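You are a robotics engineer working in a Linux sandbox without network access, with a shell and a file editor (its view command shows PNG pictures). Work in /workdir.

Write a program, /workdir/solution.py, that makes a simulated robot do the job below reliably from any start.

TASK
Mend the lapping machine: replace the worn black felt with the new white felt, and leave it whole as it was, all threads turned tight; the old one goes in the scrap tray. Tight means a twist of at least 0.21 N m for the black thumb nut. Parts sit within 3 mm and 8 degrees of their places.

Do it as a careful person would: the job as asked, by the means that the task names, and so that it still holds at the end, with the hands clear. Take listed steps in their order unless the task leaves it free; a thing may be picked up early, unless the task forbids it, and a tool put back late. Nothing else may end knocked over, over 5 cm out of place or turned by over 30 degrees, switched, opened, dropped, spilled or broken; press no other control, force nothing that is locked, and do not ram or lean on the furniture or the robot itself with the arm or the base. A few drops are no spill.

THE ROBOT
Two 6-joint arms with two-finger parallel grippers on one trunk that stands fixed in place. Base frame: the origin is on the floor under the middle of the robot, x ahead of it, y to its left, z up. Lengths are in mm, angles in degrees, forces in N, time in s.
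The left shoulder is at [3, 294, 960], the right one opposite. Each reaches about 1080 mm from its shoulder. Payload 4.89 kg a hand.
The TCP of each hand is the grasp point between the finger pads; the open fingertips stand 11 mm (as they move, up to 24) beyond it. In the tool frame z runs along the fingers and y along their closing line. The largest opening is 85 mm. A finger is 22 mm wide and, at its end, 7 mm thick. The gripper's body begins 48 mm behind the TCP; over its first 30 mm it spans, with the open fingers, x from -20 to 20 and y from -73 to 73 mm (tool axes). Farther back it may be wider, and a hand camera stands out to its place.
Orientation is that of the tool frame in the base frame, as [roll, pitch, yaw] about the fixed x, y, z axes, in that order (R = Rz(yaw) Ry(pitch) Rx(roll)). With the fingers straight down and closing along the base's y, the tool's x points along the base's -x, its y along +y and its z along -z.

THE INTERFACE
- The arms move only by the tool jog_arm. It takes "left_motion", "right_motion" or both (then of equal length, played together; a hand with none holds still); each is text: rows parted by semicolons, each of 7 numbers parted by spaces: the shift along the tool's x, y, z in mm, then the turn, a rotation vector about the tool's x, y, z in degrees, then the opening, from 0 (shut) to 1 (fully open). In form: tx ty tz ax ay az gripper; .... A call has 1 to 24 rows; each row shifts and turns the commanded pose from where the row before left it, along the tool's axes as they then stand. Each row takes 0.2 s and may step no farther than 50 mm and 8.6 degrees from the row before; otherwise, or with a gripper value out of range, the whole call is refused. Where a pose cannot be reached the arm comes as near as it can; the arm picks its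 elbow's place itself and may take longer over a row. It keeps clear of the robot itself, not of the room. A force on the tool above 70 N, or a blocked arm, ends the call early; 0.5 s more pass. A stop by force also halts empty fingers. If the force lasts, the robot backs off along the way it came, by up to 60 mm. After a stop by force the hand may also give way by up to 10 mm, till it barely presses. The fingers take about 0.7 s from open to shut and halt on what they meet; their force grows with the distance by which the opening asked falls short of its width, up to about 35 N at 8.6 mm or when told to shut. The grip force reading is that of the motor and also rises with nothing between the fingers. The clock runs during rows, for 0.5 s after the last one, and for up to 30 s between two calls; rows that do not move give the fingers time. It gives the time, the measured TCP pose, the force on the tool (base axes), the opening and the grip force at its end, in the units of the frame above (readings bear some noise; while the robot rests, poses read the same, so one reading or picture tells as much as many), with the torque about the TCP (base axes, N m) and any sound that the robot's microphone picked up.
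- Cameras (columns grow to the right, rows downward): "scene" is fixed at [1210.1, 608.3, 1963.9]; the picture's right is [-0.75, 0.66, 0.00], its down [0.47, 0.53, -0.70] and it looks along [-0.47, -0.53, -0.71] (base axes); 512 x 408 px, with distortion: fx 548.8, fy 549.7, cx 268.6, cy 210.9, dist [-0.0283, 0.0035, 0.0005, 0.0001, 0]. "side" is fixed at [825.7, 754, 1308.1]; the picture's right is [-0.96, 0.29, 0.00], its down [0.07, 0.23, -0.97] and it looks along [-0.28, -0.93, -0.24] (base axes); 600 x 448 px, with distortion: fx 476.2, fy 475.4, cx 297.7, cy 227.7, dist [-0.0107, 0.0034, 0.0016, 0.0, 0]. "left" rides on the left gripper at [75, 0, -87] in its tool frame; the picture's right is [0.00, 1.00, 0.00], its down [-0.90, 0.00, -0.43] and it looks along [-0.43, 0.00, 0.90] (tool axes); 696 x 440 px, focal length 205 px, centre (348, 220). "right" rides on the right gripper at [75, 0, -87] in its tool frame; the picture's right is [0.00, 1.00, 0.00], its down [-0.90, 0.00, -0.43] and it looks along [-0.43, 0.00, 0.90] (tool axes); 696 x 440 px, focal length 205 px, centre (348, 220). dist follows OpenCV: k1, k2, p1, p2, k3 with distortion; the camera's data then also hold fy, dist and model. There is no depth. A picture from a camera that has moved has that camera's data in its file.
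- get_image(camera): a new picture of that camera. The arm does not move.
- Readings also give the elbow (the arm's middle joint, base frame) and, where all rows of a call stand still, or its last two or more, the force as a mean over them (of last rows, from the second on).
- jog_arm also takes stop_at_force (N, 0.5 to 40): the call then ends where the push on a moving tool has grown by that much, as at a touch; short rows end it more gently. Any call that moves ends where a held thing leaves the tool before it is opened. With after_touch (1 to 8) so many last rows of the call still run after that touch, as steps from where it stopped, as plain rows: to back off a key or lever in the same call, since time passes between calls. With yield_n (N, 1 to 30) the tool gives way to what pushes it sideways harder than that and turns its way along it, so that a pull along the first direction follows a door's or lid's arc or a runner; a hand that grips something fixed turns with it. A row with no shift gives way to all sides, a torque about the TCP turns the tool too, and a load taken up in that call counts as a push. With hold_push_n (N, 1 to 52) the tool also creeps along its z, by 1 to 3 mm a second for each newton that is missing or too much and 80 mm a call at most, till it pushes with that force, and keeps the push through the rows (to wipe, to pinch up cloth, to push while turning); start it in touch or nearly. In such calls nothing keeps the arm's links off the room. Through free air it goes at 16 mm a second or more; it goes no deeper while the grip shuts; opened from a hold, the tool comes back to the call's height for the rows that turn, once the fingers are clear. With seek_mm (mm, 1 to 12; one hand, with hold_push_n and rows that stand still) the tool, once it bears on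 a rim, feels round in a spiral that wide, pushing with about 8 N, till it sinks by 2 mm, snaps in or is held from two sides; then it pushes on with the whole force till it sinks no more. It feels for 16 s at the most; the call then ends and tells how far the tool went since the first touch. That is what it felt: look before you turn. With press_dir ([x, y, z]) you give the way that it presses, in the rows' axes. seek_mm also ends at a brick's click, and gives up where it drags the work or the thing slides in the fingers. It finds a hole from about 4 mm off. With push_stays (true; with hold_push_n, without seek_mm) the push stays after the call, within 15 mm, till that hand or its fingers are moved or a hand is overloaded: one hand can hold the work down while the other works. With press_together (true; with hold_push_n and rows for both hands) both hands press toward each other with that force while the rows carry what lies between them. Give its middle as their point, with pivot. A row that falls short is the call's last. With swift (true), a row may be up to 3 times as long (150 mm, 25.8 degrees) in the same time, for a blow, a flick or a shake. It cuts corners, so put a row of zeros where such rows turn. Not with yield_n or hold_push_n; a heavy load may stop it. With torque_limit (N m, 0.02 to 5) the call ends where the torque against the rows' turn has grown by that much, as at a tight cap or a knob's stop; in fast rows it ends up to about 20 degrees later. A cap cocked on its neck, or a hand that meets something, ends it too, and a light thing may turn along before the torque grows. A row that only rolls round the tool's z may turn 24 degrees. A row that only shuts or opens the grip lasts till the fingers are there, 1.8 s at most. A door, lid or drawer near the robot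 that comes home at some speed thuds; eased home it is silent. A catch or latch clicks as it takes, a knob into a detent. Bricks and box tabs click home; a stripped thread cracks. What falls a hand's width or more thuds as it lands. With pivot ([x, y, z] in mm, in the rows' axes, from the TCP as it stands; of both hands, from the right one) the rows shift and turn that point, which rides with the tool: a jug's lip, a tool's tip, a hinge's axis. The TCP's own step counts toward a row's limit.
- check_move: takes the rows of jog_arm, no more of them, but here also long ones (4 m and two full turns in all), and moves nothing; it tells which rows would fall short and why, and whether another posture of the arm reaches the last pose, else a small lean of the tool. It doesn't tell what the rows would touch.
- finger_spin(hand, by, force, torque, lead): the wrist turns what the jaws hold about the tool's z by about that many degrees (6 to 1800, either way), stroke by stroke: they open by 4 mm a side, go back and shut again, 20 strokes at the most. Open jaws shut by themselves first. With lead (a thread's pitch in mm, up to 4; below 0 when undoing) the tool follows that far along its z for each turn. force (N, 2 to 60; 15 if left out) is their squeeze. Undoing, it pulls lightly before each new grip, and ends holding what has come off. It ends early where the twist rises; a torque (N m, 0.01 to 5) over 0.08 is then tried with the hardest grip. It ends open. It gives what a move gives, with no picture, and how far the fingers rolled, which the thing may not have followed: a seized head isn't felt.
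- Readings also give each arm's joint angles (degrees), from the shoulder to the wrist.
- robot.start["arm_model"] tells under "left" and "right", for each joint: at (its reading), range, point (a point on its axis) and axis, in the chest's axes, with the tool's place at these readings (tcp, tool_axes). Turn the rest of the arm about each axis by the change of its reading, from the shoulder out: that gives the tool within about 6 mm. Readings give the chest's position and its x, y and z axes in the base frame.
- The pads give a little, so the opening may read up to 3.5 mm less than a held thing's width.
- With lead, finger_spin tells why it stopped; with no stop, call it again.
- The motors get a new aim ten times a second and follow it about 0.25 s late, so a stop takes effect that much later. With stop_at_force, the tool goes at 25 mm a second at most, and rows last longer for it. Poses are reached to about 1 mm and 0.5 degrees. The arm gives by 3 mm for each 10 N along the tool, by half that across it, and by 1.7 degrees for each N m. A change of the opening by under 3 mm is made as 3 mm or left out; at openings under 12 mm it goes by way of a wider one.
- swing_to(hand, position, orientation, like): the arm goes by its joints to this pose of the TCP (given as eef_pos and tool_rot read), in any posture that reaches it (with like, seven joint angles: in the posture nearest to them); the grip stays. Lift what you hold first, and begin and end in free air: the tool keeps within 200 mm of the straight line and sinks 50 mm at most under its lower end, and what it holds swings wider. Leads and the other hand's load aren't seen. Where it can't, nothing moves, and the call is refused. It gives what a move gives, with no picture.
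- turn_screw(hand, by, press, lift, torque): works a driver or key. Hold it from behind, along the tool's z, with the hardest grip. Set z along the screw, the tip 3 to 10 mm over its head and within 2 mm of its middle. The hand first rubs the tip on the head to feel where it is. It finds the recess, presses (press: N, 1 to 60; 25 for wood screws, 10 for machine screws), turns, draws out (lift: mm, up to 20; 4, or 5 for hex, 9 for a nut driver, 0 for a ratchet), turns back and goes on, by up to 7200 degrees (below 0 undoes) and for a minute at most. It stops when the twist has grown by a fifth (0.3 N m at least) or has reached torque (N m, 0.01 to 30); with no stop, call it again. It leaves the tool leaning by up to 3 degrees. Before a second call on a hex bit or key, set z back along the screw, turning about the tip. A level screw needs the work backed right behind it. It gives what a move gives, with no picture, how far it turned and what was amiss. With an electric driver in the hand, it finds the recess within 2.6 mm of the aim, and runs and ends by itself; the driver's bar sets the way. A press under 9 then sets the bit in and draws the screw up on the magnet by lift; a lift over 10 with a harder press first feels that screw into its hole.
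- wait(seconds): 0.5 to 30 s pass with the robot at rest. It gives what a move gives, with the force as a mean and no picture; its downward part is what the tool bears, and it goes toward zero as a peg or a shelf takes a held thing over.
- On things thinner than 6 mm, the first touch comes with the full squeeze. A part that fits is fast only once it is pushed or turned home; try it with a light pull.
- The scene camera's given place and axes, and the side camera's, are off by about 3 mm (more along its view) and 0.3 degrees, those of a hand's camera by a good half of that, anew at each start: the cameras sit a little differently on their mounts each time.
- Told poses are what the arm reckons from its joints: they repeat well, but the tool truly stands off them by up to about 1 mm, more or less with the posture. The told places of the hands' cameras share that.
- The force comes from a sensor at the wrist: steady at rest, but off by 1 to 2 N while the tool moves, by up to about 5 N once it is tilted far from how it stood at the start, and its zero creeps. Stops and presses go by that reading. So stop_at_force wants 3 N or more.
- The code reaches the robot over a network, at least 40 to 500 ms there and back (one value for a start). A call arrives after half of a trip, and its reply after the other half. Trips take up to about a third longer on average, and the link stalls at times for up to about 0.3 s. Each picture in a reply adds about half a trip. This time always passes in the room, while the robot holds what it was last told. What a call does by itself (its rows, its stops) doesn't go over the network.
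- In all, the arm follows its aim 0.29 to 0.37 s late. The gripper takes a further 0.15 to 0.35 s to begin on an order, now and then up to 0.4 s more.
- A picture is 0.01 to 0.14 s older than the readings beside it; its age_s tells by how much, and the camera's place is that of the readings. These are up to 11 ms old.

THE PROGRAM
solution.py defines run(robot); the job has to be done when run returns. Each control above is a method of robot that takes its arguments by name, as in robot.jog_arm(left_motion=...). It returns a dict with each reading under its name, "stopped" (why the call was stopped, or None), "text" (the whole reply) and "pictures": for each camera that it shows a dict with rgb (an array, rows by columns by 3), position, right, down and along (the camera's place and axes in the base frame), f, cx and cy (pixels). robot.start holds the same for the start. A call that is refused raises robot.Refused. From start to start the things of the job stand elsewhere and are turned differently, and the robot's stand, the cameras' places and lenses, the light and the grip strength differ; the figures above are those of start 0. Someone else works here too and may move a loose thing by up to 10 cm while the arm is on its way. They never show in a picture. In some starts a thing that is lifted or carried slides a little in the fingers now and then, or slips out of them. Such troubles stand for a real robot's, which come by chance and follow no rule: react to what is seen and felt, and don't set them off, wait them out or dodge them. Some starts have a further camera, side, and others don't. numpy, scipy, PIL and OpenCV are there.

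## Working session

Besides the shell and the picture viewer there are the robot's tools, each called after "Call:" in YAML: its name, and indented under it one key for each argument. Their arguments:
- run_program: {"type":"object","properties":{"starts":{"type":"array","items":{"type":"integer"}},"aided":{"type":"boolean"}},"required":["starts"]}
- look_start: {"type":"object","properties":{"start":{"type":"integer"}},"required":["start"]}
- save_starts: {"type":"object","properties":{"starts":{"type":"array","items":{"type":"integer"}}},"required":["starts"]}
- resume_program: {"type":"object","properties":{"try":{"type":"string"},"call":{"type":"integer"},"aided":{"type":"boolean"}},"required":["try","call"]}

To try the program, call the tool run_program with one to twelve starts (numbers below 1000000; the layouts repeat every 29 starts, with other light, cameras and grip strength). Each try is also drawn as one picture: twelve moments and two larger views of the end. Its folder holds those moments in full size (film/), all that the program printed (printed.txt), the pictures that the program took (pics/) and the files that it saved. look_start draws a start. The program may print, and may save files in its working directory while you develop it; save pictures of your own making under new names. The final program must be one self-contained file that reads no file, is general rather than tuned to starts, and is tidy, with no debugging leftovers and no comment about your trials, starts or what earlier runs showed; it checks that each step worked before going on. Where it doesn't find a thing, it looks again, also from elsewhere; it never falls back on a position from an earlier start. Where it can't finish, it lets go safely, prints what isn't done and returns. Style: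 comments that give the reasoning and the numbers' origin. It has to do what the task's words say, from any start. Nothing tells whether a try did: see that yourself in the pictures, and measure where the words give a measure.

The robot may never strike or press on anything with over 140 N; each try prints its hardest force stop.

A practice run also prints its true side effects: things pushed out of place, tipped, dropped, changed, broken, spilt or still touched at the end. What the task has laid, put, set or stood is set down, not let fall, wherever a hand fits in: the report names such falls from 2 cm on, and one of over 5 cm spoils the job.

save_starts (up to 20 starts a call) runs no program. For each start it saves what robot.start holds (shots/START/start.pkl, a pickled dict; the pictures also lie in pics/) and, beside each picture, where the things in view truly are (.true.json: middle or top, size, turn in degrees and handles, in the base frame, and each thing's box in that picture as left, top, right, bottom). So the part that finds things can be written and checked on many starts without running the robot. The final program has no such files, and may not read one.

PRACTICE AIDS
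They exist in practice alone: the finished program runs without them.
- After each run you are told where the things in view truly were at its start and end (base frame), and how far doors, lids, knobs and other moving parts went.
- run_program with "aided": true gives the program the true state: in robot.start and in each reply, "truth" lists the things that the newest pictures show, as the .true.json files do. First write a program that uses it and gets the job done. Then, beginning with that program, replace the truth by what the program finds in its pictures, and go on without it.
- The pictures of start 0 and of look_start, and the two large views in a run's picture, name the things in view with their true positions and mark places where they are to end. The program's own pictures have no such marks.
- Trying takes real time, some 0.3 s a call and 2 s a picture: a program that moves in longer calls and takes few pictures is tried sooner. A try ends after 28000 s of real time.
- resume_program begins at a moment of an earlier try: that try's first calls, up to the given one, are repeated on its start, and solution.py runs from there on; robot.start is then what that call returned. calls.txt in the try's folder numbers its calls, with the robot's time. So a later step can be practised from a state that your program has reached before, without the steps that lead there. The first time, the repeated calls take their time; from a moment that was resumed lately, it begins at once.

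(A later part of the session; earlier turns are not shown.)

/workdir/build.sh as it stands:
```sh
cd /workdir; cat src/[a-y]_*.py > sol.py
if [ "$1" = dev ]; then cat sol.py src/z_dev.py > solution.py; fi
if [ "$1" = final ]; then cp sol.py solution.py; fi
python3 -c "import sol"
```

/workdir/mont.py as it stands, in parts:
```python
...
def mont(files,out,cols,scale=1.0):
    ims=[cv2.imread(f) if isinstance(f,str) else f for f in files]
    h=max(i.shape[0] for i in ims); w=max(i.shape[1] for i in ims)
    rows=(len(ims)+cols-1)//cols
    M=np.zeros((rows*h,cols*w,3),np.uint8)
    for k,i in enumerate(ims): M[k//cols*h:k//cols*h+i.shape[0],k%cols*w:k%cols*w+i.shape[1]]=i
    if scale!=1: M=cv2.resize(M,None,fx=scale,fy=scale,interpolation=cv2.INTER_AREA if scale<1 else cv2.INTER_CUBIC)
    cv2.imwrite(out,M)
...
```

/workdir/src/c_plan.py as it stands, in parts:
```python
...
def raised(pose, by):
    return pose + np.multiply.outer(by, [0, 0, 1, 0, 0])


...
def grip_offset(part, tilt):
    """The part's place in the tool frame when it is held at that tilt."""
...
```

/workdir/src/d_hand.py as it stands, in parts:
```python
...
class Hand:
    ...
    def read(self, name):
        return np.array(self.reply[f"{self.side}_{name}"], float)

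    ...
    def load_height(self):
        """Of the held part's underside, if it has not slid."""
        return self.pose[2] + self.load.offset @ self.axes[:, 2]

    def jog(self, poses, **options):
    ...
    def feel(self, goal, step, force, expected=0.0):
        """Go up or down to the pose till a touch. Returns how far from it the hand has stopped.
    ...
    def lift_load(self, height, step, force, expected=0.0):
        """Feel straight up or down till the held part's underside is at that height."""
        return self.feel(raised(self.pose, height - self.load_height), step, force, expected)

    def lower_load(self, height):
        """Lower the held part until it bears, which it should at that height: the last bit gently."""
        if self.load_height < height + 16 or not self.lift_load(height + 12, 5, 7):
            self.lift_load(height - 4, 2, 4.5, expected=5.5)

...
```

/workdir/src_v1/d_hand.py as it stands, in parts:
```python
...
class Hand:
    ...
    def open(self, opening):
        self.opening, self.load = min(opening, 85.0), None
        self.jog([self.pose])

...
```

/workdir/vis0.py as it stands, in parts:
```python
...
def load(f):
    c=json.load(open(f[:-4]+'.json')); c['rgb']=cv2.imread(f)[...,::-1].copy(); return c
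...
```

```bash
cd /workdir && grep -n "bring flange fit" runs/019_start18/log.txt; awk '/bring flange fit/,0' runs/019_start18/log.txt | cut -c1-190 | grep -v "route\|find_tray" | head -150
```

```text
415:> bring flange fit
> bring flange fit
> pick flange
   #209 t384 r3  [693.6, -111.8, 1148.1] j6 3 F [-0.9, 0.4, -0.4] Mz 0.02 w 50.0  
   #210 t386 r3  [687.1, -66.6, 1124.2] j6 6 F [-0.5, 0.0, -0.1] Mz 0.02 w 50.0  
   #211 t387 r5  [702.1, -10.5, 1006.6] j6 0 F [0.6, 0.1, 0.2] Mz 0.03 w 50.0  
   #212 look right
      TRUE yellow cotton mop [692.0, -148.0, 1059.0] yaw -111.0 tilt 0
      TRUE clamp flange [683.0, 44.0, 945.0] yaw -102.0 tilt 0
  = find_round flange [701.6 -10.5 940. ] 12 -> ([692.4   2.6 940. ] 0.10) (0.0s)
!! pick the clamp flange is not where it was
> recover flange
> back_off
   #213 t388 r1 {'stop_at_force': 12} [702.2, -10.6, 1008.3] j6 0 F [0.5, 0.9, -0.1] Mz 0.01 w 50.0  
> survey flange
   #214 t390 r6  [701.2, -10.7, 1153.9] j6 0 F [-0.3, 0.1, -0.8] Mz 0.02 w 84.8  
   #215 look right
      TRUE clamp flange [676.0, 66.0, 945.0] yaw -100.0 tilt 0
> check_machine .
  = find_round plate [ 693.23 -148.27 1002.  ] 130 -> ([ 694.83 -148.67 1002.  ] 0.59) (0.1s)
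  = check_machine -> True (0.1s)
  = find_round cap [ 819.3 -200.4  940. ] 6 -> ([ 820.6 -201.5  940. ] 0.54) (0.0s)
  = find_round nut [811.5 -70.9 940. ] 6 -> ([812.6 -71.2 940. ] 0.73) (0.0s)
   #216 t398 r24  [701.2, -11.1, 1154.3] j6 120 F [-0.9, 0.0, -0.5] Mz 0.03 w 84.8  
   #217 look right
> check_machine .
  = find_round plate [ 693.23 -148.27 1002.  ] 130 -> ([ 694.83 -148.57 1002.  ] 0.53) (0.1s)
  = check_machine -> True (0.1s)
> search (. .) flange 0.42
  = find_round flange [ 693.23 -148.27 1066.  ] 1.50 -> ([ 693.23 -148.27 1066.  ] 0.00) (0.0s)
  = find_round flange [ 693.23 -148.27 1066.  ] 1.50 -> ([ 693.23 -148.27 1066.  ] 0.00) (0.0s)
  = search -> True (5.9s)
> pick flange
   #218 t411 r24  [679.0, 64.2, 1006.8] j6 1 F [0.2, -0.5, 0.1] Mz 0.03 w 50.0  
   #219 t412 r1  [679.1, 64.1, 1006.8] j6 0 F [-0.1, 0.3, 0.3] Mz 0.03 w 50.0  
   #220 look right
  = find_round flange [678.  64. 940.] 12 -> ([678.3  65.6 940. ] 0.52) (0.0s)
> grip flange [678.3   65.6  964.3   28.24   0.  ]
   #221 t414 r9 {'stop_at_force': 5} [678.2, 65.9, 963.7] j6 0 F [-0.4, 0.5, 0.1] Mz 0.04 w 50.0  
   #222 t416 r1  [678.2, 65.8, 964.0] j6 0 F [-0.4, 0.5, 0.0] Mz 0.03 w 35.6  
   #223 t418 r3  [678.6, 65.9, 1005.7] j6 0 F [-0.7, 0.6, -0.3] Mz 0.02 w 35.6  
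> fit flange
> go_over_spindle [ 0.   0.  24.3] 0.00
   #224 t421 r8  [669.2, -98.3, 1134.8] j6 -9 F [-0.4, 0.2, -0.1] Mz 0.02 w 35.6  
   #225 t422 r3  [675.1, -122.2, 1150.5] j6 -7 F [0.0, 0.0, -0.5] Mz 0.02 w 35.6  
   #226 t423 r3  [692.9, -148.6, 1146.4] j6 0 F [-0.3, 0.8, -0.8] Mz 0.03 w 35.6  
   #227 look right
      TRUE clamp flange [691.0, -149.0, 1127.0] yaw -116.0 tilt 0
> check_machine .
  = find_round plate [ 693.23 -148.27 1002.  ] 130 -> ([ 694.93 -148.37 1002.  ] 0.60) (0.2s)
  = check_machine -> True (0.2s)
> slide_on flange
   #228 t426 r8 {'stop_at_force': 4} [693.5, -148.3, 1127.6] j6 0 F [0.4, 0.4, 0.9] Mz 0.02 w 35.6 hand): the force on the tool changed by as muc 
   #229 t427 r2 {'stop_at_force': 4} [693.9, -148.2, 1127.2] j6 0 F [0.8, 0.0, 1.2] Mz 0.01 w 35.6 hand): the force on the tool changed by as muc 
   #230 t432 r2 {'hold_push_n': 8, 'seek_mm': 5} [694.5, -148.0, 1090.2] j6 0 F [-0.4, 0.3, 1.0] Mz 0.05 w 35.6 hand): it sank and bears again, or is held fro the right tool went since the f
   #231 t433 r2 {'stop_at_force': 4.5} [694.4, -148.0, 1090.2] j6 0 F [-0.8, 0.3, 1.2] Mz 0.06 w 35.6 hand): the force on the tool changed by as muc 
  = slide_on -> True (0.0s)
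> back_off
   #232 t434 r1  [694.4, -148.0, 1090.3] j6 0 F [-0.8, 0.1, 0.4] Mz 0.07 w 49.6  
   #233 t437 r12 {'stop_at_force': 12} [694.4, -148.1, 1147.6] j6 0 F [-0.2, 0.4, 0.2] Mz 0.02 w 49.6  
> bring nut fit
> pick nut
   #234 t440 r3  [736.6, -134.3, 1122.9] j6 -4 F [-0.8, 0.2, -0.8] Mz 0.03 w 44.8  
   #235 t441 r5  [800.9, -103.9, 1066.7] j6 19 F [-0.6, -0.5, -0.4] Mz 0.04 w 44.8  
   #236 t443 r5  [812.0, -70.9, 1007.1] j6 -0 F [0.0, 0.5, 0.4] Mz 0.02 w 44.8  
   #237 look right
      TRUE clamp flange [693.0, -148.0, 1071.0] yaw -116.0 tilt 0
  = find_round nut [811.5 -70.9 940. ] 12 -> ([811.4 -70.9 940. ] 0.66) (0.0s)
> grip nut [811.4  -70.9  965.19  15.61   0.  ]
   #238 t446 r9 {'stop_at_force': 5} [811.9, -71.1, 964.9] j6 0 F [-0.6, 0.6, 0.5] Mz 0.03 w 44.8  
   #239 t447 r1  [811.9, -71.0, 965.3] j6 0 F [-0.5, 0.4, 1.1] Mz 0.03 w 30.0  
   #240 t448 r3  [812.1, -71.2, 1006.5] j6 0 F [-1.1, 0.7, -0.2] Mz 0.0 w 0.0 hand): the held thing left the tool; the comma 
   #241 t450 r1  [812.1, -71.2, 1006.5] j6 0 F [-1.1, 0.6, -0.3] Mz 0.02 w 44.4  
!! pick the black thumb nut has slipped out of the fingers
> recover nut
> back_off
   #242 t451 r1 {'stop_at_force': 12} [812.1, -71.1, 1007.9] j6 0 F [-0.4, 0.8, -0.3] Mz 0.02 w 44.4  
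> survey nut
   #243 t453 r6  [777.1, -87.7, 1153.9] j6 0 F [0.1, 0.3, -0.2] Mz 0.02 w 85.3  
   #244 look right
      TRUE black thumb nut [849.0, -59.0, 948.0] yaw 52.0 tilt 178
> check_machine .
  = find_round plate [ 693.23 -148.27 1002.  ] 130 -> ([ 694.83 -148.77 1002.  ] 0.53) (0.1s)
  = check_machine -> True (0.1s)
  = find_round cap [ 819.3 -200.4  940. ] 6 -> ([ 819.9 -201.2  940. ] 0.66) (0.0s)
   #245 t460 r24  [776.9, -87.9, 1153.5] j6 120 F [-0.1, 0.4, 0.1] Mz 0.01 w 85.3  
   #246 look right
> check_machine .
  = find_round plate [ 693.23 -148.27 1002.  ] 130 -> ([ 695.23 -148.47 1002.  ] 0.54) (0.1s)
  = check_machine -> True (0.1s)
> search (. .) nut 0.42
  = find_round nut [ 693.23 -148.27 1083.5 ] 1.50 -> ([ 693.23 -148.27 1083.5 ] 0.00) (0.0s)
  = find_round nut [ 693.23 -148.27 1083.5 ] 1.50 -> ([ 697.23 -150.77 1083.5 ] 0.09) (0.0s)
  = search -> True (2.5s)
> pick nut
   #247 t469 r18  [846.6, -56.5, 1009.2] j6 35 F [-0.7, 0.0, 0.2] Mz 0.09 w 44.4  
   #248 look right
      TRUE charm dish [1100.0, 215.0, 952.0] yaw -90.0 tilt 0
  = find_round nut [850. -58. 940.] 12 -> ([847.2 -57.4 940. ] 0.47) (0.0s)
> grip nut [843.94 -56.39 967.25 -17.25  15.  ]
   #249 t471 r9 {'stop_at_force': 5} [843.6, -56.1, 967.6] j6 35 F [-0.5, -0.1, 0.9] Mz 0.08 w 44.4  
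   #250 t474 r1  [843.6, -56.0, 967.7] j6 35 F [-0.3, -0.1, 0.8] Mz 0.08 w 30.0  
   #251 t475 r3  [843.6, -55.9, 1009.5] j6 35 F [-0.7, -0.3, -1.0] Mz 0.08 w 30.0  
> park nut
> plan_parking nut
Traceback (most recent call last):
  File "solution.py", line 1338, in run
    try: _run(R)
         ~~~~^^^
  File "solution.py", line 1260, in run
    job.work()
    ~~~~~~~~^^
  File "solution.py", line 1321, in g
    try: r = f(*a, **k)
             ~^^^^^^^^^
  File "solution.py", line 1237, in work
    self.do_steps()
    ~~~~~~~~~~~~~^^
  File "solution.py", line 1321, in g
    try: r = f(*a, **k)
             ~^^^^^^^^^
  File "solution.py", line 1221, in do_steps
    self.bring(*self.steps[0])
    ~~~~~~~~~~^^^^^^^^^^^^^^^^
  File "solution.py", line 1321, in g
    try: r = f(*a, **k)
             ~^^^^^^^^^
  File "solution.py", line 1202, in bring
    self.park(part)  # where it can be taken at its own tilt
    ~~~~~~~~~^^^^^^
  File "solution.py", line 1321, in g
    try: r = f(*a, **k)
             ~^^^^^^^^^
  File "solution.py", line 1134, in park
    self.plan_parking(part)
    ~~~~~~~~~~~~~~~~~^^^^^^
  File "solution.py", line 1321, in g
    try: r = f(*a, **k)
             ~^^^^^^^^^
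  File "solution.py", line 982, in plan_parking
    pose = bench.parking(part, [(offset, tilt) for tilt, offset in offsets.items()], keep_free)
  File "solution.py", line 1321, in g
    try: r = f(*a, **k)
             ~^^^^^^^^^
  File "solution.py", line 601, in parking
    grips = [(offset, tilt)] + [(grip_offset(part, again), again)] * (again != tilt)
                               ~~~~~~~~~~~~~~~~~~~~~~~~~~~~~~~~~~~~^~~~~~~~~~~~~~~~~
TypeError: can't multiply sequence by non-int of type 'numpy.bool'
```

```bash
cd /workdir && awk '/> scrap worn/,/bring white/' runs/019_start0/log.txt | cut -c1-190 | head -70
```

```text
> scrap worn
  = route [ 809.87 -179.18 1146.04    8.01   30.  ] [ 805.69  140.55 1010.04   18.63   30.  ] 58 (worn [ 8.08  0.   23.1 ] 30.00) -> ([ 811.72 -142.33 1153.93    0.16   30.  ] [ 805.31  -32.
   #154 t317 r3  [811.8, -142.4, 1153.8] j6 10 F [-2.2, 0.9, -0.2] Mz -0.06 w 58.0  
   #155 t319 r5  [805.3, -32.2, 1110.7] j6 5 F [-2.1, 0.3, -0.8] Mz -0.01 w 58.0  
   #156 t321 r8  [806.2, 140.6, 1010.2] j6 10 F [-2.0, 0.1, -0.4] Mz -0.02 w 58.0  
   #157 look right
      TRUE worn black felt [810.0, 142.0, 994.0] yaw -113.0 tilt 1
      TRUE brown leather gift tag [1079.0, 265.0, 941.0] yaw -90.0 tilt 0
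  = find_tray -> ([812. 144.] 65.00 0.69) (1.6s)
> set_down worn [805.69 140.55 968.04  18.63  30.  ]
   #158 t326 r7 {'stop_at_force': 7} [806.5, 140.2, 980.4] j6 10 F [-2.4, 0.3, 0.1] Mz -0.05 w 58.0  
   #159 t328 r8 {'stop_at_force': 4.5} [806.0, 140.2, 968.2] j6 10 F [-1.9, 0.4, 4.4] Mz -0.01 w 58.0  
!! set_down the worn black felt did not come to rest where it should
!! scrap the worn black felt did not come to rest where it should
> recover worn
> back_off
   #160 t331 r9 {'stop_at_force': 12} [805.6, 139.5, 1008.3] j6 10 F [-1.7, 0.5, -0.8] Mz -0.06 w 58.0  
> survey None
  = route [ 805.94  140.57 1008.     18.61   30.05] [ 691.55   54.6  1154.     27.16    0.  ] 58 (worn [ 8.08  0.   23.1 ] 30.00) -> ([ 691.55   54.6  1154.     27.16    0.  ]) (0.0s)
   #161 t334 r8  [691.0, 54.5, 1154.1] j6 0 F [0.0, 0.8, 0.2] Mz 0.01 w 58.0  
   #162 look right
      TRUE worn black felt [687.0, 53.0, 1137.0] yaw -100.0 tilt 30
> check_machine .
  = find_round plate [ 814.37 -178.55 1002.  ] 130 -> ([ 814.07 -179.05 1002.  ] 0.48) (0.1s)
  = check_machine -> True (0.1s)
  = find_round white [802. -48. 940.] 6 -> ([802.7 -48.2 940. ] 0.58) (0.0s)
  = find_round nut [730.9 -40.4 940. ] 6 -> ([730.  -41.1 940. ] 0.70) (0.0s)
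  = find_round cap [ 750.2 -269.3  940. ] 6 -> ([ 748.9 -271.1  940. ] 0.44) (0.0s)
  = find_round spacer [870.4 -50.2 940. ] 6 -> ([868.4 -50.7 940. ] 0.39) (0.0s)
  = find_round flange [ 730.3 -110.3  940. ] 6 -> ([ 729.3 -109.8  940. ] 0.46) (0.0s)
  = find_round mop [760.5  30.2 940. ] 6 -> ([759.8  29.7 940. ] 0.42) (0.0s)
  = find_tray -> ([1016.  162.] 0.00 0.40) (1.6s)
  = route [ 691.27   54.55 1154.05   27.08   -0.1 ] [ 691.55   54.6  1154.    -92.84    0.  ] 58 (worn [ 8.08  0.   23.1 ] 30.00) -> ([ 691.55   54.6  1154.    -92.84    0.  ]) (0.0s)
   #163 t342 r24  [691.1, 54.6, 1154.1] j6 120 F [-0.2, 0.2, 0.3] Mz 0.02 w 56.9  
   #164 look right
      TRUE worn black felt [691.0, 60.0, 1138.0] yaw 146.0 tilt 30
> check_machine .
  = find_round plate [ 814.37 -178.55 1002.  ] 130 -> ([ 814.37 -178.55 1002.  ] 0.00) (0.1s)
  = check_machine -> True (0.1s)
  = find_round spacer [870.4 -50.2 940. ] 6 -> ([868.9 -49.4 940. ] 0.61) (0.0s)
  = find_tray -> ([812. 144.] 65.00 0.99) (1.8s)
> scrap worn
  = route [ 691.32   54.6  1154.05  -92.92    0.1 ] [ 807.69  142.54 1010.04   18.67   30.  ] 58 (worn [ 8.08  0.   23.1 ] 30.00) -> ([ 707.2    42.45 1133.13  -78.28    0.1 ] [ 799.8    91.
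   #165 t347 r3  [707.1, 42.7, 1134.0] j6 104 F [-0.5, 0.8, 0.1] Mz 0.02 w 56.9  
   #166 t353 r24  [796.9, 89.8, 1037.9] j6 -28 F [-1.8, -0.5, 0.0] Mz -0.04 w 56.9  
   #167 t354 r3  [799.6, 90.5, 1034.7] j6 -32 F [-1.8, -0.6, 0.0] Mz -0.04 w 56.9  
   #168 t357 r8  [807.8, 142.5, 1010.1] j6 10 F [-2.2, -0.2, 0.2] Mz -0.01 w 56.9  
   #169 look right
      TRUE worn black felt [811.0, 144.0, 993.0] yaw -106.0 tilt 0
  = find_tray -> ([812. 144.] 65.00 0.68) (1.5s)
> set_down worn [807.69 142.54 968.04  18.67  30.  ]
   #170 t361 r7 {'stop_at_force': 7} [807.9, 142.6, 979.9] j6 10 F [-1.8, 0.4, -0.1] Mz -0.04 w 56.9  
   #171 t364 r8 {'stop_at_force': 4.5} [808.0, 142.6, 968.3] j6 10 F [-1.9, 0.7, 0.4] Mz -0.02 w 56.9 hand): the force on the tool changed by as muc 
   #172 t365 r1  [808.0, 142.6, 968.3] j6 10 F [-2.2, 0.3, 0.1] Mz -0.02 w 72.0  
   #173 t367 r3  [807.6, 142.2, 1009.7] j6 10 F [-2.0, 0.6, -0.5] Mz -0.07 w 72.0  
   #174 look right
      TRUE worn black felt [811.0, 144.0, 951.0] yaw -106.0 tilt 0
  = find_round worn [812. 144. 944.] 12 -> ([812.1 143.7 944. ] 0.46) (0.0s)
> bring white fit
```

```bash
cd /workdir && ls runs/019_start18/pics | tail -12; cat mont.py; tail -15 runs/019_start18/calls.txt | cut -c1-200
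```

```text
260_right.json
260_right.png
267_right.json
267_right.png
278_right.json
278_right.png
285_right.json
285_right.png
288_right.json
288_right.png
290_right.json
290_right.png
import cv2,numpy as np,sys
def mont(files,out,cols,scale=1.0):
    ims=[cv2.imread(f) if isinstance(f,str) else f for f in files]
    h=max(i.shape[0] for i in ims); w=max(i.shape[1] for i in ims)
    rows=(len(ims)+cols-1)//cols
    M=np.zeros((rows*h,cols*w,3),np.uint8)
    for k,i in enumerate(ims): M[k//cols*h:k//cols*h+i.shape[0],k%cols*w:k%cols*w+i.shape[1]]=i
    if scale!=1: M=cv2.resize(M,None,fx=scale,fy=scale,interpolation=cv2.INTER_AREA if scale<1 else cv2.INTER_CUBIC)
    cv2.imwrite(out,M)
if __name__=='__main__':
    mont(sys.argv[4:],sys.argv[1],int(sys.argv[2]),float(sys.argv[3]))
237 442.9 s get_image
238 445.5 s jog_arm
239 446.8 s jog_arm
240 448.2 s jog_arm
241 449.9 s jog_arm
242 450.7 s jog_arm
243 452.6 s jog_arm
244 452.7 s get_image
245 459.7 s jog_arm
246 459.8 s get_image
247 468.8 s jog_arm
248 468.9 s get_image
249 471.4 s jog_arm
250 473.5 s jog_arm
251 474.8 s jog_arm
```

```bash
cd /workdir && python3 - <<'EOF'
import cv2
from mont import mont
a=[cv2.imread('runs/019_start18/pics/%s_right.png'%n)[150:330,258:438] for n in (278,290)]
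mont(a,'v/nutflip.png',2,3.5)
EOF
```

```text
(no output)
```

View /workdir/v/nutflip.png

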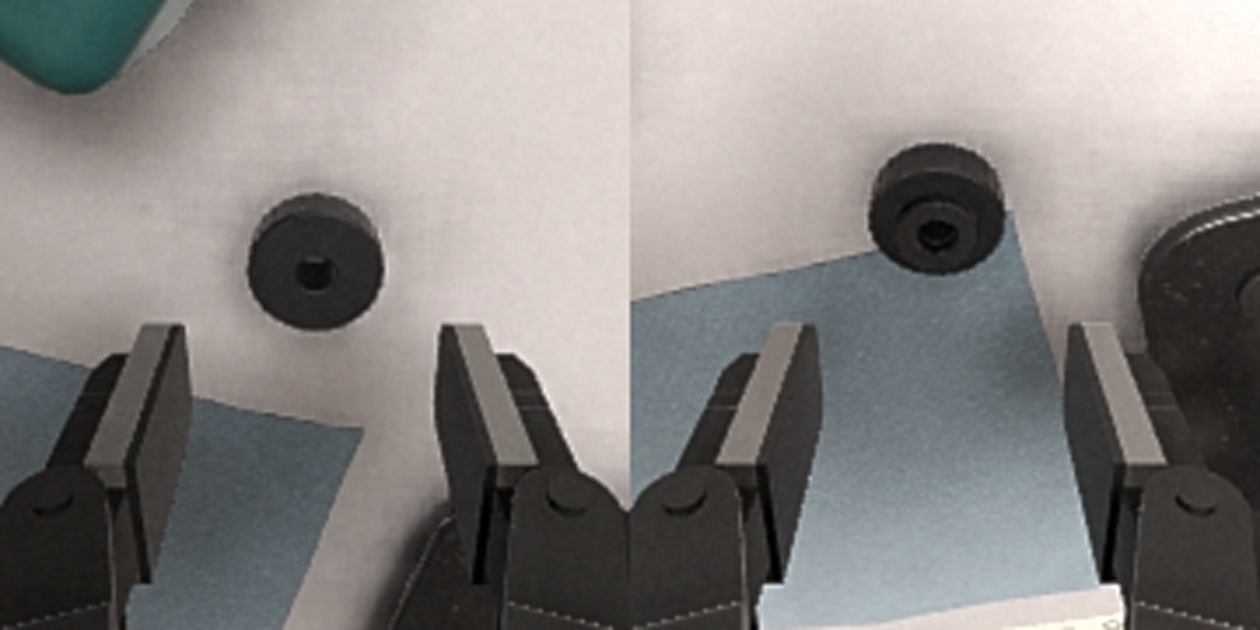

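```bash
cd /workdir && python3 - <<'EOF'
def edit(p, pairs):
    s=open(p).read()
    for a,b in pairs:
        assert s.count(a)==1,(s.count(a),a)
        s=s.replace(a,b)
    open(p,'w').write(s)
edit('src/c_plan.py',[('''            grips = [(offset, tilt)] + [(grip_offset(part, again), again)] * (again != tilt)
''','''            grips = [(offset, tilt)] if again == tilt else [(offset, tilt), (grip_offset(part, again), again)]
''')])
edit('src/d_hand.py',[('''        return self.pose[2] + self.load.offset @ self.axes[:, 2]
''','''        return self.read("eef_pos")[2] + self.load.offset @ self.axes[:, 2]
'''),('''        return self.feel(raised(self.pose, height - self.load_height), step, force, expected)
''','''        rise = height - self.load.offset @ self.axes[:, 2] - self.pose[2]
        return self.feel(raised(self.pose, rise), step, force, expected)
'''),('''self.lift_load(height - 4, 2, 4.5, expected=5.5)''','''self.lift_load(height - 6, 2, 4.5, expected=7.5)''')])
EOF
sh build.sh dev
```

```text
(no output)
```

Call:
run_program:
  starts: [40,41,42,43,44,45,46,47,48,49,50,51]
  aided: true

```text
start 40: the program ran to its end; ended at 615 s after 309 calls; force stops 0; side effects: none; picture: runs/020_start40/film.png
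truly, at the start (base frame, mm): lapping machine middle [652.0, -186.0, 1022.0], turned -104.0 degrees; white felt middle [697.0, -1.0, 947.0], turned -105.0 degrees; brass spacer middle [652.0, -186.0, 1044.0], turned -104.0 degrees; yellow cotton mop middle [652.0, -186.0, 1059.0], turned -104.0 degrees; clamp flange middle [652.0, -186.0, 1071.0], turned -104.0 degrees; black thumb nut middle [652.0, -186.0, 1083.0], turned -104.0 degrees; red spindle cap middle [652.0, -186.0, 1104.0], turned -104.0 degrees; worn black felt middle [652.0, -186.0, 1029.0], turned -104.0 degrees; scrap tray top [724.0, 114.0, 944.0], turned -93.0 degrees
truly, at the end (base frame, mm): lapping machine middle [652.0, -186.0, 1022.0], turned -104.0 degrees; white felt middle [652.0, -186.0, 1029.0], turned -119.0 degrees; brass spacer middle [652.0, -186.0, 1044.0], turned -107.0 degrees; yellow cotton mop middle [652.0, -186.0, 1059.0], turned -104.0 degrees; clamp flange middle [653.0, -186.0, 1071.0], turned -104.0 degrees; black thumb nut middle [652.0, -186.0, 1083.0], turned 162.0 degrees; red spindle cap middle [652.0, -186.0, 1104.0], turned -107.0 degrees; worn black felt middle [718.0, 112.0, 951.0], turned -73.0 degrees; scrap tray top [724.0, 114.0, 944.0], turned -93.0 degrees; scrap tray middle [724.0, 114.0, 952.0], turned -93.0 degrees; bench scale tare button middle [834.0, -40.0, 959.0], slid to -0.0 (shut 0.0, open 2.0); bench scale middle [920.0, 15.0, 949.0], turned -90.0 degrees; polishing cloth middle [908.0, -197.0, 941.0], its own corners [[808.0, -93.0, 941.0], [802.0, -291.0, 941.0], [1001.0, -297.0, 941.0], [1007.0, -100.0, 941.0]], 100% lying open; ink pad middle [885.0, 163.0, 948.0], turned -90.0 degrees
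truly, parts that move: bench scale tare button slides from 0 (shut) to 2 (open) mm: -0 at the start, -0 to -0 on the way, -0 at the end
calls 309

start 41: the program ran to its end; ended at 594 s after 311 calls; force stops 0; side effects: none; picture: runs/020_start41/film.png
truly, at the start (base frame, mm): lapping machine middle [631.0, -57.0, 1022.0], turned -65.0 degrees; white felt middle [584.0, 70.0, 947.0], turned -64.0 degrees; brass spacer middle [631.0, -57.0, 1044.0], turned -65.0 degrees; yellow cotton mop middle [631.0, -57.0, 1059.0], turned -65.0 degrees; clamp flange middle [631.0, -57.0, 1071.0], turned -65.0 degrees; black thumb nut middle [631.0, -57.0, 1083.0], turned -65.0 degrees; red spindle cap middle [631.0, -57.0, 1104.0], turned -65.0 degrees; worn black felt middle [631.0, -57.0, 1029.0], turned -65.0 degrees; scrap tray top [646.0, 262.0, 944.0], turned -85.0 degrees
truly, at the end (base frame, mm): lapping machine middle [631.0, -57.0, 1022.0], turned -65.0 degrees; white felt middle [632.0, -57.0, 1029.0], turned -41.0 degrees; brass spacer middle [631.0, -57.0, 1044.0], turned -65.0 degrees; yellow cotton mop middle [632.0, -57.0, 1059.0], turned -65.0 degrees; clamp flange middle [631.0, -57.0, 1071.0], turned -65.0 degrees; black thumb nut middle [631.0, -57.0, 1083.0], turned -169.0 degrees; red spindle cap middle [631.0, -57.0, 1104.0], turned -5.0 degrees; worn black felt middle [650.0, 262.0, 951.0], turned -36.0 degrees; scrap tray top [646.0, 262.0, 944.0], turned -85.0 degrees; scrap tray middle [646.0, 262.0, 952.0], turned -85.0 degrees; bench scale tare button middle [834.0, 110.0, 959.0], slid to -0.0 (shut 0.0, open 2.0); polishing cloth middle [908.0, -47.0, 941.0], its own corners [[808.0, 56.0, 941.0],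 [802.0, -141.0, 941.0], [1001.0, -147.0, 941.0], [1007.0, 50.0, 941.0]], 100% lying open; bench scale middle [920.0, 165.0, 949.0], turned -90.0 degrees
truly, parts that move: bench scale tare button slides from 0 (shut) to 2 (open) mm: -0 at the start, -0 to -0 on the way, -0 at the end
the red spindle cap is not where it was; looking again
calls 311

start 42: the program ran to its end; ended at 657 s after 307 calls; force stops 0; side effects: none; picture: runs/020_start42/film.png
truly, at the start (base frame, mm): lapping machine middle [710.0, -209.0, 1022.0], turned -71.0 degrees; white felt middle [644.0, -82.0, 947.0], turned -83.0 degrees; brass spacer middle [710.0, -209.0, 1044.0], turned -71.0 degrees; yellow cotton mop middle [710.0, -209.0, 1059.0], turned -71.0 degrees; clamp flange middle [710.0, -209.0, 1071.0], turned -71.0 degrees; black thumb nut middle [710.0, -209.0, 1083.0], turned -71.0 degrees; red spindle cap middle [710.0, -209.0, 1104.0], turned -71.0 degrees; worn black felt middle [710.0, -209.0, 1029.0], turned -71.0 degrees; scrap tray top [647.0, 52.0, 944.0], turned -92.0 degrees; scrap tray middle [647.0, 52.0, 952.0], turned -92.0 degrees
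truly, at the end (base frame, mm): lapping machine middle [710.0, -209.0, 1022.0], turned -71.0 degrees; white felt middle [710.0, -209.0, 1029.0], turned -80.0 degrees; brass spacer middle [709.0, -209.0, 1044.0], turned -74.0 degrees; yellow cotton mop middle [709.0, -209.0, 1059.0], turned -71.0 degrees; clamp flange middle [709.0, -209.0, 1071.0], turned -71.0 degrees; black thumb nut middle [710.0, -209.0, 1083.0], turned -170.0 degrees; red spindle cap middle [710.0, -209.0, 1104.0], turned -72.0 degrees; worn black felt middle [650.0, 52.0, 951.0], turned -39.0 degrees; scrap tray top [647.0, 52.0, 944.0], turned -92.0 degrees; scrap tray middle [647.0, 52.0, 952.0], turned -92.0 degrees; bench scale tare button middle [884.0, -90.0, 959.0], slid to -0.0 (shut 0.0, open 2.0); bench scale middle [970.0, -35.0, 949.0], turned -90.0 degrees; ink pad middle [935.0, 113.0, 948.0], turned -90.0 degrees; polishing cloth middle [958.0, -247.0, 941.0], its own corners [[858.0, -143.0, 941.0], [852.0, -341.0, 941.0], [1051.0, -347.0, 941.0], [1057.0, -150.0, 941.0]], 100% lying open; tan leather gift tag middle [875.0, 215.0, 941.0], turned -90.0 degrees
truly, parts that move: bench scale tare button slides from 0 (shut) to 2 (open) mm: -0 at the start, -0 to -0 on the way, -0 at the end; top drawer slides from 0 (shut) to 475 (open) mm: 0 at the start, 0 to 0 on the way, 0 at the end
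calls 307

start 43: the program ran to its end; ended at 665 s after 310 calls; force stops 0; side effects: none; picture: runs/020_start43/film.png
truly, at the start (base frame, mm): lapping machine middle [667.0, -183.0, 1022.0], turned -124.0 degrees; white felt middle [744.0, -18.0, 947.0], turned -112.0 degrees; brass spacer middle [667.0, -183.0, 1044.0], turned -124.0 degrees; yellow cotton mop middle [667.0, -183.0, 1059.0], turned -124.0 degrees; clamp flange middle [667.0, -183.0, 1071.0], turned -124.0 degrees; black thumb nut middle [667.0, -183.0, 1083.0], turned -124.0 degrees; red spindle cap middle [667.0, -183.0, 1104.0], turned -124.0 degrees; worn black felt middle [667.0, -183.0, 1029.0], turned -124.0 degrees; scrap tray top [693.0, 101.0, 944.0], turned -89.0 degrees
truly, at the end (base frame, mm): lapping machine middle [667.0, -183.0, 1022.0], turned -124.0 degrees; white felt middle [667.0, -183.0, 1029.0], turned -116.0 degrees; brass spacer middle [667.0, -183.0, 1044.0], turned -126.0 degrees; yellow cotton mop middle [667.0, -183.0, 1059.0], turned -126.0 degrees; clamp flange middle [667.0, -183.0, 1071.0], turned -118.0 degrees; black thumb nut middle [667.0, -183.0, 1083.0], turned 137.0 degrees; red spindle cap middle [667.0, -183.0, 1104.0], turned -124.0 degrees; worn black felt middle [686.0, 100.0, 951.0], turned -93.0 degrees; scrap tray top [693.0, 101.0, 944.0], turned -89.0 degrees; scrap tray middle [693.0, 101.0, 952.0], turned -89.0 degrees; bench scale tare button middle [834.0, -40.0, 959.0], slid to -0.0 (shut 0.0, open 2.0); bench scale middle [920.0, 15.0, 949.0], turned -90.0 degrees; polishing cloth middle [907.0, -197.0, 941.0], its own corners [[808.0, -94.0, 941.0], [802.0, -291.0, 941.0], [1001.0, -297.0, 941.0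], [1007.0, -100.0, 941.0]], 100% lying open; ink pad middle [885.0, 163.0, 948.0], turned -90.0 degrees; tan leather gift tag middle [825.0, 265.0, 941.0], turned -90.0 degrees
truly, parts that move: bench scale tare button slides from 0 (shut) to 2 (open) mm: -0 at the start, -0 to -0 on the way, -0 at the end
calls 310

start 44: the program ran to its end; ended at 718 s after 307 calls; force stops 0; side effects: none; picture: runs/020_start44/film.png
truly, at the start (base frame, mm): lapping machine middle [784.0, -176.0, 1022.0], turned -82.0 degrees; white felt middle [763.0, 19.0, 947.0], turned -96.0 degrees; brass spacer middle [784.0, -176.0, 1044.0], turned -82.0 degrees; yellow cotton mop middle [783.0, -176.0, 1059.0], turned -82.0 degrees; clamp flange middle [784.0, -176.0, 1071.0], turned -82.0 degrees; black thumb nut middle [784.0, -176.0, 1083.0], turned -82.0 degrees; red spindle cap middle [784.0, -176.0, 1104.0], turned -82.0 degrees; worn black felt middle [783.0, -176.0, 1029.0], turned -82.0 degrees; scrap tray top [786.0, 113.0, 944.0], turned 47.0 degrees
truly, at the end (base frame, mm): lapping machine middle [784.0, -176.0, 1022.0], turned -82.0 degrees; white felt middle [784.0, -176.0, 1029.0], turned -134.0 degrees; brass spacer middle [784.0, -176.0, 1044.0], turned -89.0 degrees; yellow cotton mop middle [783.0, -176.0, 1059.0], turned -81.0 degrees; clamp flange middle [784.0, -176.0, 1071.0], turned -81.0 degrees; black thumb nut middle [784.0, -176.0, 1083.0], turned -177.0 degrees; red spindle cap middle [784.0, -176.0, 1104.0], turned -91.0 degrees; worn black felt middle [787.0, 113.0, 951.0], turned -92.0 degrees; scrap tray top [786.0, 113.0, 944.0], turned 47.0 degrees; scrap tray middle [786.0, 113.0, 952.0], turned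 47.0 degrees; bench scale tare button middle [984.0, 10.0, 959.0], slid to -0.0 (shut 0.0, open 2.0); polishing cloth middle [1057.0, -147.0, 941.0], its own corners [[958.0, -44.0, 941.0], [952.0, -241.0, 941.0], [1151.0, -247.0, 941.0], [1157.0, -50.0, 941.0]], 100% lying open; bench scale middle [1070.0, 65.0, 949.0], turned -90.0 degrees; ink pad middle [1035.0, 213.0, 948.0], turned -90.0 degrees
truly, parts that move: bench scale tare button slides from 0 (shut) to 2 (open) mm: -0 at the start, -0 to -0 on the way, -0 at the end
calls 307

start 45: the program ran to its end; ended at 723 s after 329 calls; force stops 0; side effects: none; picture: runs/020_start45/film.png
truly, at the start (base frame, mm): lapping machine middle [721.0, 6.0, 1022.0], turned -82.0 degrees; white felt middle [669.0, 196.0, 947.0], turned -88.0 degrees; brass spacer middle [721.0, 6.0, 1044.0], turned -82.0 degrees; yellow cotton mop middle [721.0, 6.0, 1059.0], turned -82.0 degrees; clamp flange middle [721.0, 6.0, 1071.0], turned -82.0 degrees; black thumb nut middle [721.0, 6.0, 1083.0], turned -82.0 degrees; red spindle cap middle [721.0, 6.0, 1104.0], turned -82.0 degrees; worn black felt middle [721.0, 6.0, 1029.0], turned -82.0 degrees; scrap tray top [808.0, 187.0, 944.0], turned 98.0 degrees
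truly, at the end (base frame, mm): lapping machine middle [721.0, 6.0, 1022.0], turned -82.0 degrees; white felt middle [721.0, 6.0, 1029.0], turned -104.0 degrees; brass spacer middle [721.0, 6.0, 1044.0], turned -82.0 degrees; yellow cotton mop middle [720.0, 6.0, 1059.0], turned -77.0 degrees; clamp flange middle [721.0, 6.0, 1071.0], turned -82.0 degrees; black thumb nut middle [721.0, 6.0, 1083.0], turned -174.0 degrees; red spindle cap middle [721.0, 6.0, 1104.0], turned -85.0 degrees; worn black felt middle [800.0, 182.0, 951.0], turned -64.0 degrees; scrap tray top [808.0, 187.0, 944.0], turned 98.0 degrees; scrap tray middle [808.0, 187.0, 952.0], turned 98.0 degrees; bench scale tare button middle [934.0, 110.0, 959.0], slid to -0.0 (shut 0.0, open 2.0); ink pad middle [985.0, 313.0, 948.0], turned -90.0 degrees
truly, parts that move: bench scale tare button slides from 0 (shut) to 2 (open) mm: -0 at the start, -0 to -0 on the way, -0 at the end
the white felt is not where it was; looking again
calls 329

start 46: the program ran to its end; ended at 717 s after 311 calls; force stops 0; side effects: none; picture: runs/020_start46/film.png
truly, at the start (base frame, mm): lapping machine middle [789.0, -139.0, 1022.0], turned -101.0 degrees; white felt middle [810.0, 21.0, 947.0], turned -120.0 degrees; brass spacer middle [789.0, -139.0, 1044.0], turned -101.0 degrees; yellow cotton mop middle [789.0, -139.0, 1059.0], turned -101.0 degrees; clamp flange middle [789.0, -139.0, 1071.0], turned -101.0 degrees; black thumb nut middle [789.0, -139.0, 1083.0], turned -101.0 degrees; red spindle cap middle [789.0, -139.0, 1104.0], turned -101.0 degrees; worn black felt middle [789.0, -139.0, 1029.0], turned -101.0 degrees; scrap tray top [787.0, 163.0, 944.0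], turned -86.0 degrees
truly, at the end (base frame, mm): lapping machine middle [789.0, -139.0, 1022.0], turned -101.0 degrees; white felt middle [789.0, -139.0, 1029.0], turned -131.0 degrees; brass spacer middle [788.0, -140.0, 1044.0], turned -102.0 degrees; yellow cotton mop middle [788.0, -139.0, 1059.0], turned -101.0 degrees; clamp flange middle [788.0, -139.0, 1071.0], turned -98.0 degrees; black thumb nut middle [789.0, -139.0, 1083.0], turned 163.0 degrees; red spindle cap middle [789.0, -139.0, 1104.0], turned -101.0 degrees; worn black felt middle [791.0, 164.0, 951.0], turned -62.0 degrees; scrap tray top [787.0, 163.0, 944.0], turned -86.0 degrees; scrap tray middle [787.0, 163.0, 952.0], turned -86.0 degrees; bench scale tare button middle [934.0, 10.0, 959.0], slid to -0.0 (shut 0.0, open 2.0); bench scale middle [1020.0, 65.0, 949.0], turned -90.0 degrees; ink pad middle [985.0, 213.0, 948.0], turned -90.0 degrees; polishing cloth middle [1008.0, -147.0, 941.0], its own corners [[908.0, -43.0, 941.0], [902.0, -241.0, 941.0], [1101.0, -247.0, 941.0], [1107.0, -50.0, 941.0]], 100% lying open; tan leather gift tag middle [925.0, 315.0, 941.0], turned -90.0 degrees
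truly, parts that move: bench scale tare button slides from 0 (shut) to 2 (open) mm: -0 at the start, -0 to -0 on the way, -0 at the end
calls 311

start 47: the program ran to its end; ended at 607 s after 317 calls; force stops 0; side effects: none; picture: runs/020_start47/film.png
truly, at the start (base frame, mm): lapping machine middle [693.0, -148.0, 1022.0], turned -113.0 degrees; white felt middle [768.0, 14.0, 947.0], turned -107.0 degrees; brass spacer middle [693.0, -148.0, 1044.0], turned -113.0 degrees; yellow cotton mop middle [693.0, -148.0, 1059.0], turned -113.0 degrees; clamp flange middle [693.0, -148.0, 1071.0], turned -113.0 degrees; black thumb nut middle [693.0, -148.0, 1083.0], turned -113.0 degrees; red spindle cap middle [693.0, -148.0, 1104.0], turned -113.0 degrees; worn black felt middle [693.0, -148.0, 1029.0], turned -113.0 degrees; scrap tray top [761.0, 145.0, 944.0], turned -100.0 degrees
truly, at the end (base frame, mm): lapping machine middle [693.0, -148.0, 1022.0], turned -113.0 degrees; white felt middle [693.0, -149.0, 1029.0], turned -51.0 degrees; brass spacer middle [694.0, -148.0, 1044.0], turned -109.0 degrees; yellow cotton mop middle [693.0, -148.0, 1059.0], turned -104.0 degrees; clamp flange middle [693.0, -148.0, 1071.0], turned -113.0 degrees; black thumb nut middle [693.0, -148.0, 1083.0], turned 151.0 degrees; red spindle cap middle [693.0, -148.0, 1104.0], turned -111.0 degrees; worn black felt middle [760.0, 144.0, 951.0], turned -94.0 degrees; scrap tray top [761.0, 145.0, 944.0], turned -100.0 degrees; scrap tray middle [761.0, 145.0, 952.0], turned -100.0 degrees; bench scale tare button middle [884.0, 10.0, 959.0], slid to -0.0 (shut 0.0, open 2.0); bench scale middle [970.0, 65.0, 949.0], turned -90.0 degrees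; polishing cloth middle [957.0, -147.0, 941.0], its own corners [[858.0, -44.0, 941.0], [852.0, -241.0, 941.0], [1051.0, -247.0, 941.0], [1057.0, -50.0, 941.0]], 100% lying open; ink pad middle [935.0, 213.0, 948.0], turned -90.0 degrees
truly, parts that move: bench scale tare button slides from 0 (shut) to 2 (open) mm: -0 at the start, -0 to -0 on the way, -0 at the end
the white felt is not where it was; looking again
calls 317

start 48: the program ran to its end; ended at 587 s after 307 calls; force stops 0; side effects: none; picture: runs/020_start48/film.png
truly, at the start (base frame, mm): lapping machine middle [795.0, -148.0, 1022.0], turned -61.0 degrees; white felt middle [757.0, -22.0, 947.0], turned -89.0 degrees; brass spacer middle [795.0, -148.0, 1044.0], turned -61.0 degrees; yellow cotton mop middle [795.0, -148.0, 1059.0], turned -61.0 degrees; clamp flange middle [795.0, -148.0, 1071.0], turned -61.0 degrees; black thumb nut middle [795.0, -148.0, 1083.0], turned -61.0 degrees; red spindle cap middle [795.0, -148.0, 1104.0], turned -61.0 degrees; worn black felt middle [795.0, -148.0, 1029.0], turned -61.0 degrees; scrap tray top [822.0, 159.0, 944.0], turned -119.0 degrees
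truly, at the end (base frame, mm): lapping machine middle [795.0, -148.0, 1022.0], turned -61.0 degrees; white felt middle [796.0, -148.0, 1029.0], turned -74.0 degrees; brass spacer middle [796.0, -148.0, 1044.0], turned -62.0 degrees; yellow cotton mop middle [795.0, -148.0, 1059.0], turned -62.0 degrees; clamp flange middle [795.0, -148.0, 1071.0], turned -62.0 degrees; black thumb nut middle [795.0, -148.0, 1083.0], turned -158.0 degrees; red spindle cap middle [795.0, -148.0, 1104.0], turned -67.0 degrees; worn black felt middle [824.0, 158.0, 951.0], turned -53.0 degrees; scrap tray top [822.0, 159.0, 944.0], turned -119.0 degrees; scrap tray middle [822.0, 159.0, 952.0], turned -119.0 degrees; bench scale tare button middle [984.0, 10.0, 959.0], slid to -0.0 (shut 0.0, open 2.0); bench scale middle [1070.0, 65.0, 949.0], turned -90.0 degrees; ink pad middle [1035.0, 213.0, 948.0], turned -90.0 degrees; polishing cloth middle [1057.0, -147.0, 941.0], its own corners [[958.0, -44.0, 941.0], [952.0, -241.0, 941.0], [1151.0, -247.0, 941.0], [1157.0, -50.0, 941.0]], 100% lying open
truly, parts that move: bench scale tare button slides from 0 (shut) to 2 (open) mm: -0 at the start, -0 to -0 on the way, -0 at the end; top drawer slides from 0 (shut) to 475 (open) mm: 0 at the start, 0 to 0 on the way, 0 at the end
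calls 307

start 49: the program ran to its end; ended at 602 s after 307 calls; force stops 0; side effects: none; picture: runs/020_start49/film.png
truly, at the start (base frame, mm): lapping machine middle [743.0, -226.0, 1022.0], turned -65.0 degrees; white felt middle [653.0, -61.0, 947.0], turned -73.0 degrees; brass spacer middle [743.0, -226.0, 1044.0], turned -65.0 degrees; yellow cotton mop middle [743.0, -226.0, 1059.0], turned -65.0 degrees; clamp flange middle [743.0, -226.0, 1071.0], turned -65.0 degrees; black thumb nut middle [743.0, -226.0, 1083.0], turned -65.0 degrees; red spindle cap middle [743.0, -226.0, 1104.0], turned -65.0 degrees; worn black felt middle [743.0, -226.0, 1029.0], turned -65.0 degrees; scrap tray top [730.0, 63.0, 944.0], turned -98.0 degrees
truly, at the end (base frame, mm): lapping machine middle [743.0, -226.0, 1022.0], turned -65.0 degrees; white felt middle [744.0, -226.0, 1029.0], turned -88.0 degrees; brass spacer middle [744.0, -226.0, 1044.0], turned -66.0 degrees; yellow cotton mop middle [744.0, -226.0, 1059.0], turned -66.0 degrees; clamp flange middle [743.0, -226.0, 1071.0], turned -65.0 degrees; black thumb nut middle [743.0, -226.0, 1083.0], turned -164.0 degrees; red spindle cap middle [743.0, -226.0, 1104.0], turned -65.0 degrees; worn black felt middle [733.0, 63.0, 951.0], turned -34.0 degrees; scrap tray top [730.0, 63.0, 944.0], turned -98.0 degrees; scrap tray middle [730.0, 63.0, 952.0], turned -98.0 degrees; bench scale tare button middle [884.0, -40.0, 959.0], slid to -0.0 (shut 0.0, open 2.0); polishing cloth middle [957.0, -197.0, 941.0], its own corners [[858.0, -94.0, 941.0], [852.0, -291.0, 941.0], [1051.0, -297.0, 941.0], [1057.0, -100.0, 941.0]], 100% lying open; bench scale middle [970.0, 15.0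, 949.0], turned -90.0 degrees; ink pad middle [935.0, 163.0, 948.0], turned -90.0 degrees
truly, parts that move: bench scale tare button slides from 0 (shut) to 2 (open) mm: -0 at the start, -0 to -0 on the way, -0 at the end
calls 307

start 50: the program ran to its end; ended at 603 s after 309 calls; force stops 0; side effects: none; picture: runs/020_start50/film.png
truly, at the start (base frame, mm): lapping machine middle [756.0, -164.0, 1022.0], turned -117.0 degrees; white felt middle [742.0, 8.0, 947.0], turned -110.0 degrees; brass spacer middle [756.0, -164.0, 1044.0], turned -117.0 degrees; yellow cotton mop middle [756.0, -164.0, 1059.0], turned -117.0 degrees; clamp flange middle [756.0, -164.0, 1071.0], turned -117.0 degrees; black thumb nut middle [756.0, -164.0, 1083.0], turned -117.0 degrees; red spindle cap middle [756.0, -164.0, 1104.0], turned -117.0 degrees; worn black felt middle [756.0, -164.0, 1029.0], turned -117.0 degrees; scrap tray top [759.0, 166.0, 944.0], turned -71.0 degrees
truly, at the end (base frame, mm): lapping machine middle [756.0, -164.0, 1022.0], turned -117.0 degrees; white felt middle [757.0, -164.0, 1029.0], turned -141.0 degrees; brass spacer middle [756.0, -165.0, 1044.0], turned -105.0 degrees; yellow cotton mop middle [756.0, -164.0, 1059.0], turned -117.0 degrees; clamp flange middle [757.0, -164.0, 1071.0], turned -117.0 degrees; black thumb nut middle [756.0, -164.0, 1083.0], turned 138.0 degrees; red spindle cap middle [756.0, -164.0, 1104.0], turned -110.0 degrees; worn black felt middle [764.0, 167.0, 951.0], turned -63.0 degrees; scrap tray top [759.0, 166.0, 944.0], turned -71.0 degrees; scrap tray middle [759.0, 166.0, 952.0], turned -71.0 degrees; bench scale tare button middle [934.0, 10.0, 959.0], slid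 to -0.0 (shut 0.0, open 2.0); bench scale middle [1020.0, 65.0, 949.0], turned -90.0 degrees; polishing cloth middle [1007.0, -147.0, 941.0], its own corners [[908.0, -44.0, 941.0], [902.0, -241.0, 941.0], [1101.0, -247.0, 941.0], [1107.0, -50.0, 941.0]], 100% lying open; ink pad middle [985.0, 213.0, 948.0], turned -90.0 degrees
truly, parts that move: bench scale tare button slides from 0 (shut) to 2 (open) mm: -0 at the start, -0 to -0 on the way, -0 at the end
calls 309

start 51: the program ran to its end; ended at 578 s after 306 calls; force stops 0; side effects: none; picture: runs/020_start51/film.png
truly, at the start (base frame, mm): lapping machine middle [748.0, -224.0, 1022.0], turned -84.0 degrees; white felt middle [689.0, -44.0, 947.0], turned -92.0 degrees; brass spacer middle [748.0, -224.0, 1044.0], turned -84.0 degrees; yellow cotton mop middle [748.0, -224.0, 1059.0], turned -84.0 degrees; clamp flange middle [748.0, -224.0, 1071.0], turned -84.0 degrees; black thumb nut middle [748.0, -224.0, 1083.0], turned -84.0 degrees; red spindle cap middle [748.0, -224.0, 1104.0], turned -84.0 degrees; worn black felt middle [748.0, -224.0, 1029.0], turned -84.0 degrees; scrap tray top [795.0, 94.0, 944.0], turned -75.0 degrees
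truly, at the end (base frame, mm): lapping machine middle [748.0, -224.0, 1022.0], turned -84.0 degrees; white felt middle [748.0, -224.0, 1029.0], turned -107.0 degrees; brass spacer middle [748.0, -224.0, 1044.0], turned -83.0 degrees; yellow cotton mop middle [748.0, -224.0, 1059.0], turned -84.0 degrees; clamp flange middle [747.0, -224.0, 1071.0], turned -84.0 degrees; black thumb nut middle [748.0, -224.0, 1083.0], turned 176.0 degrees; red spindle cap middle [748.0, -224.0, 1104.0], turned -86.0 degrees; worn black felt middle [796.0, 94.0, 951.0], turned -32.0 degrees; scrap tray top [795.0, 94.0, 944.0], turned -75.0 degrees; scrap tray middle [795.0, 94.0, 952.0], turned -75.0 degrees; bench scale tare button middle [934.0, -40.0, 959.0], slid to -0.0 (shut 0.0, open 2.0); polishing cloth middle [1008.0, -197.0, 941.0], its own corners [[908.0, -93.0, 941.0], [902.0, -291.0, 941.0], [1101.0, -297.0, 941.0], [1107.0, -100.0, 941.0]], 100% lying open; bench scale middle [1020.0, 15.0, 949.0], turned -90.0 degrees; ink pad middle [985.0, 163.0, 948.0], turned -90.0 degrees
truly, parts that move: bench scale tare button slides from 0 (shut) to 2 (open) mm: -0 at the start, -0 to -0 on the way, -0 at the end; second drawer slides from 0 (shut) to 475 (open) mm: 0 at the start, 0 to 0 on the way, 0 at the end
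calls 306
```

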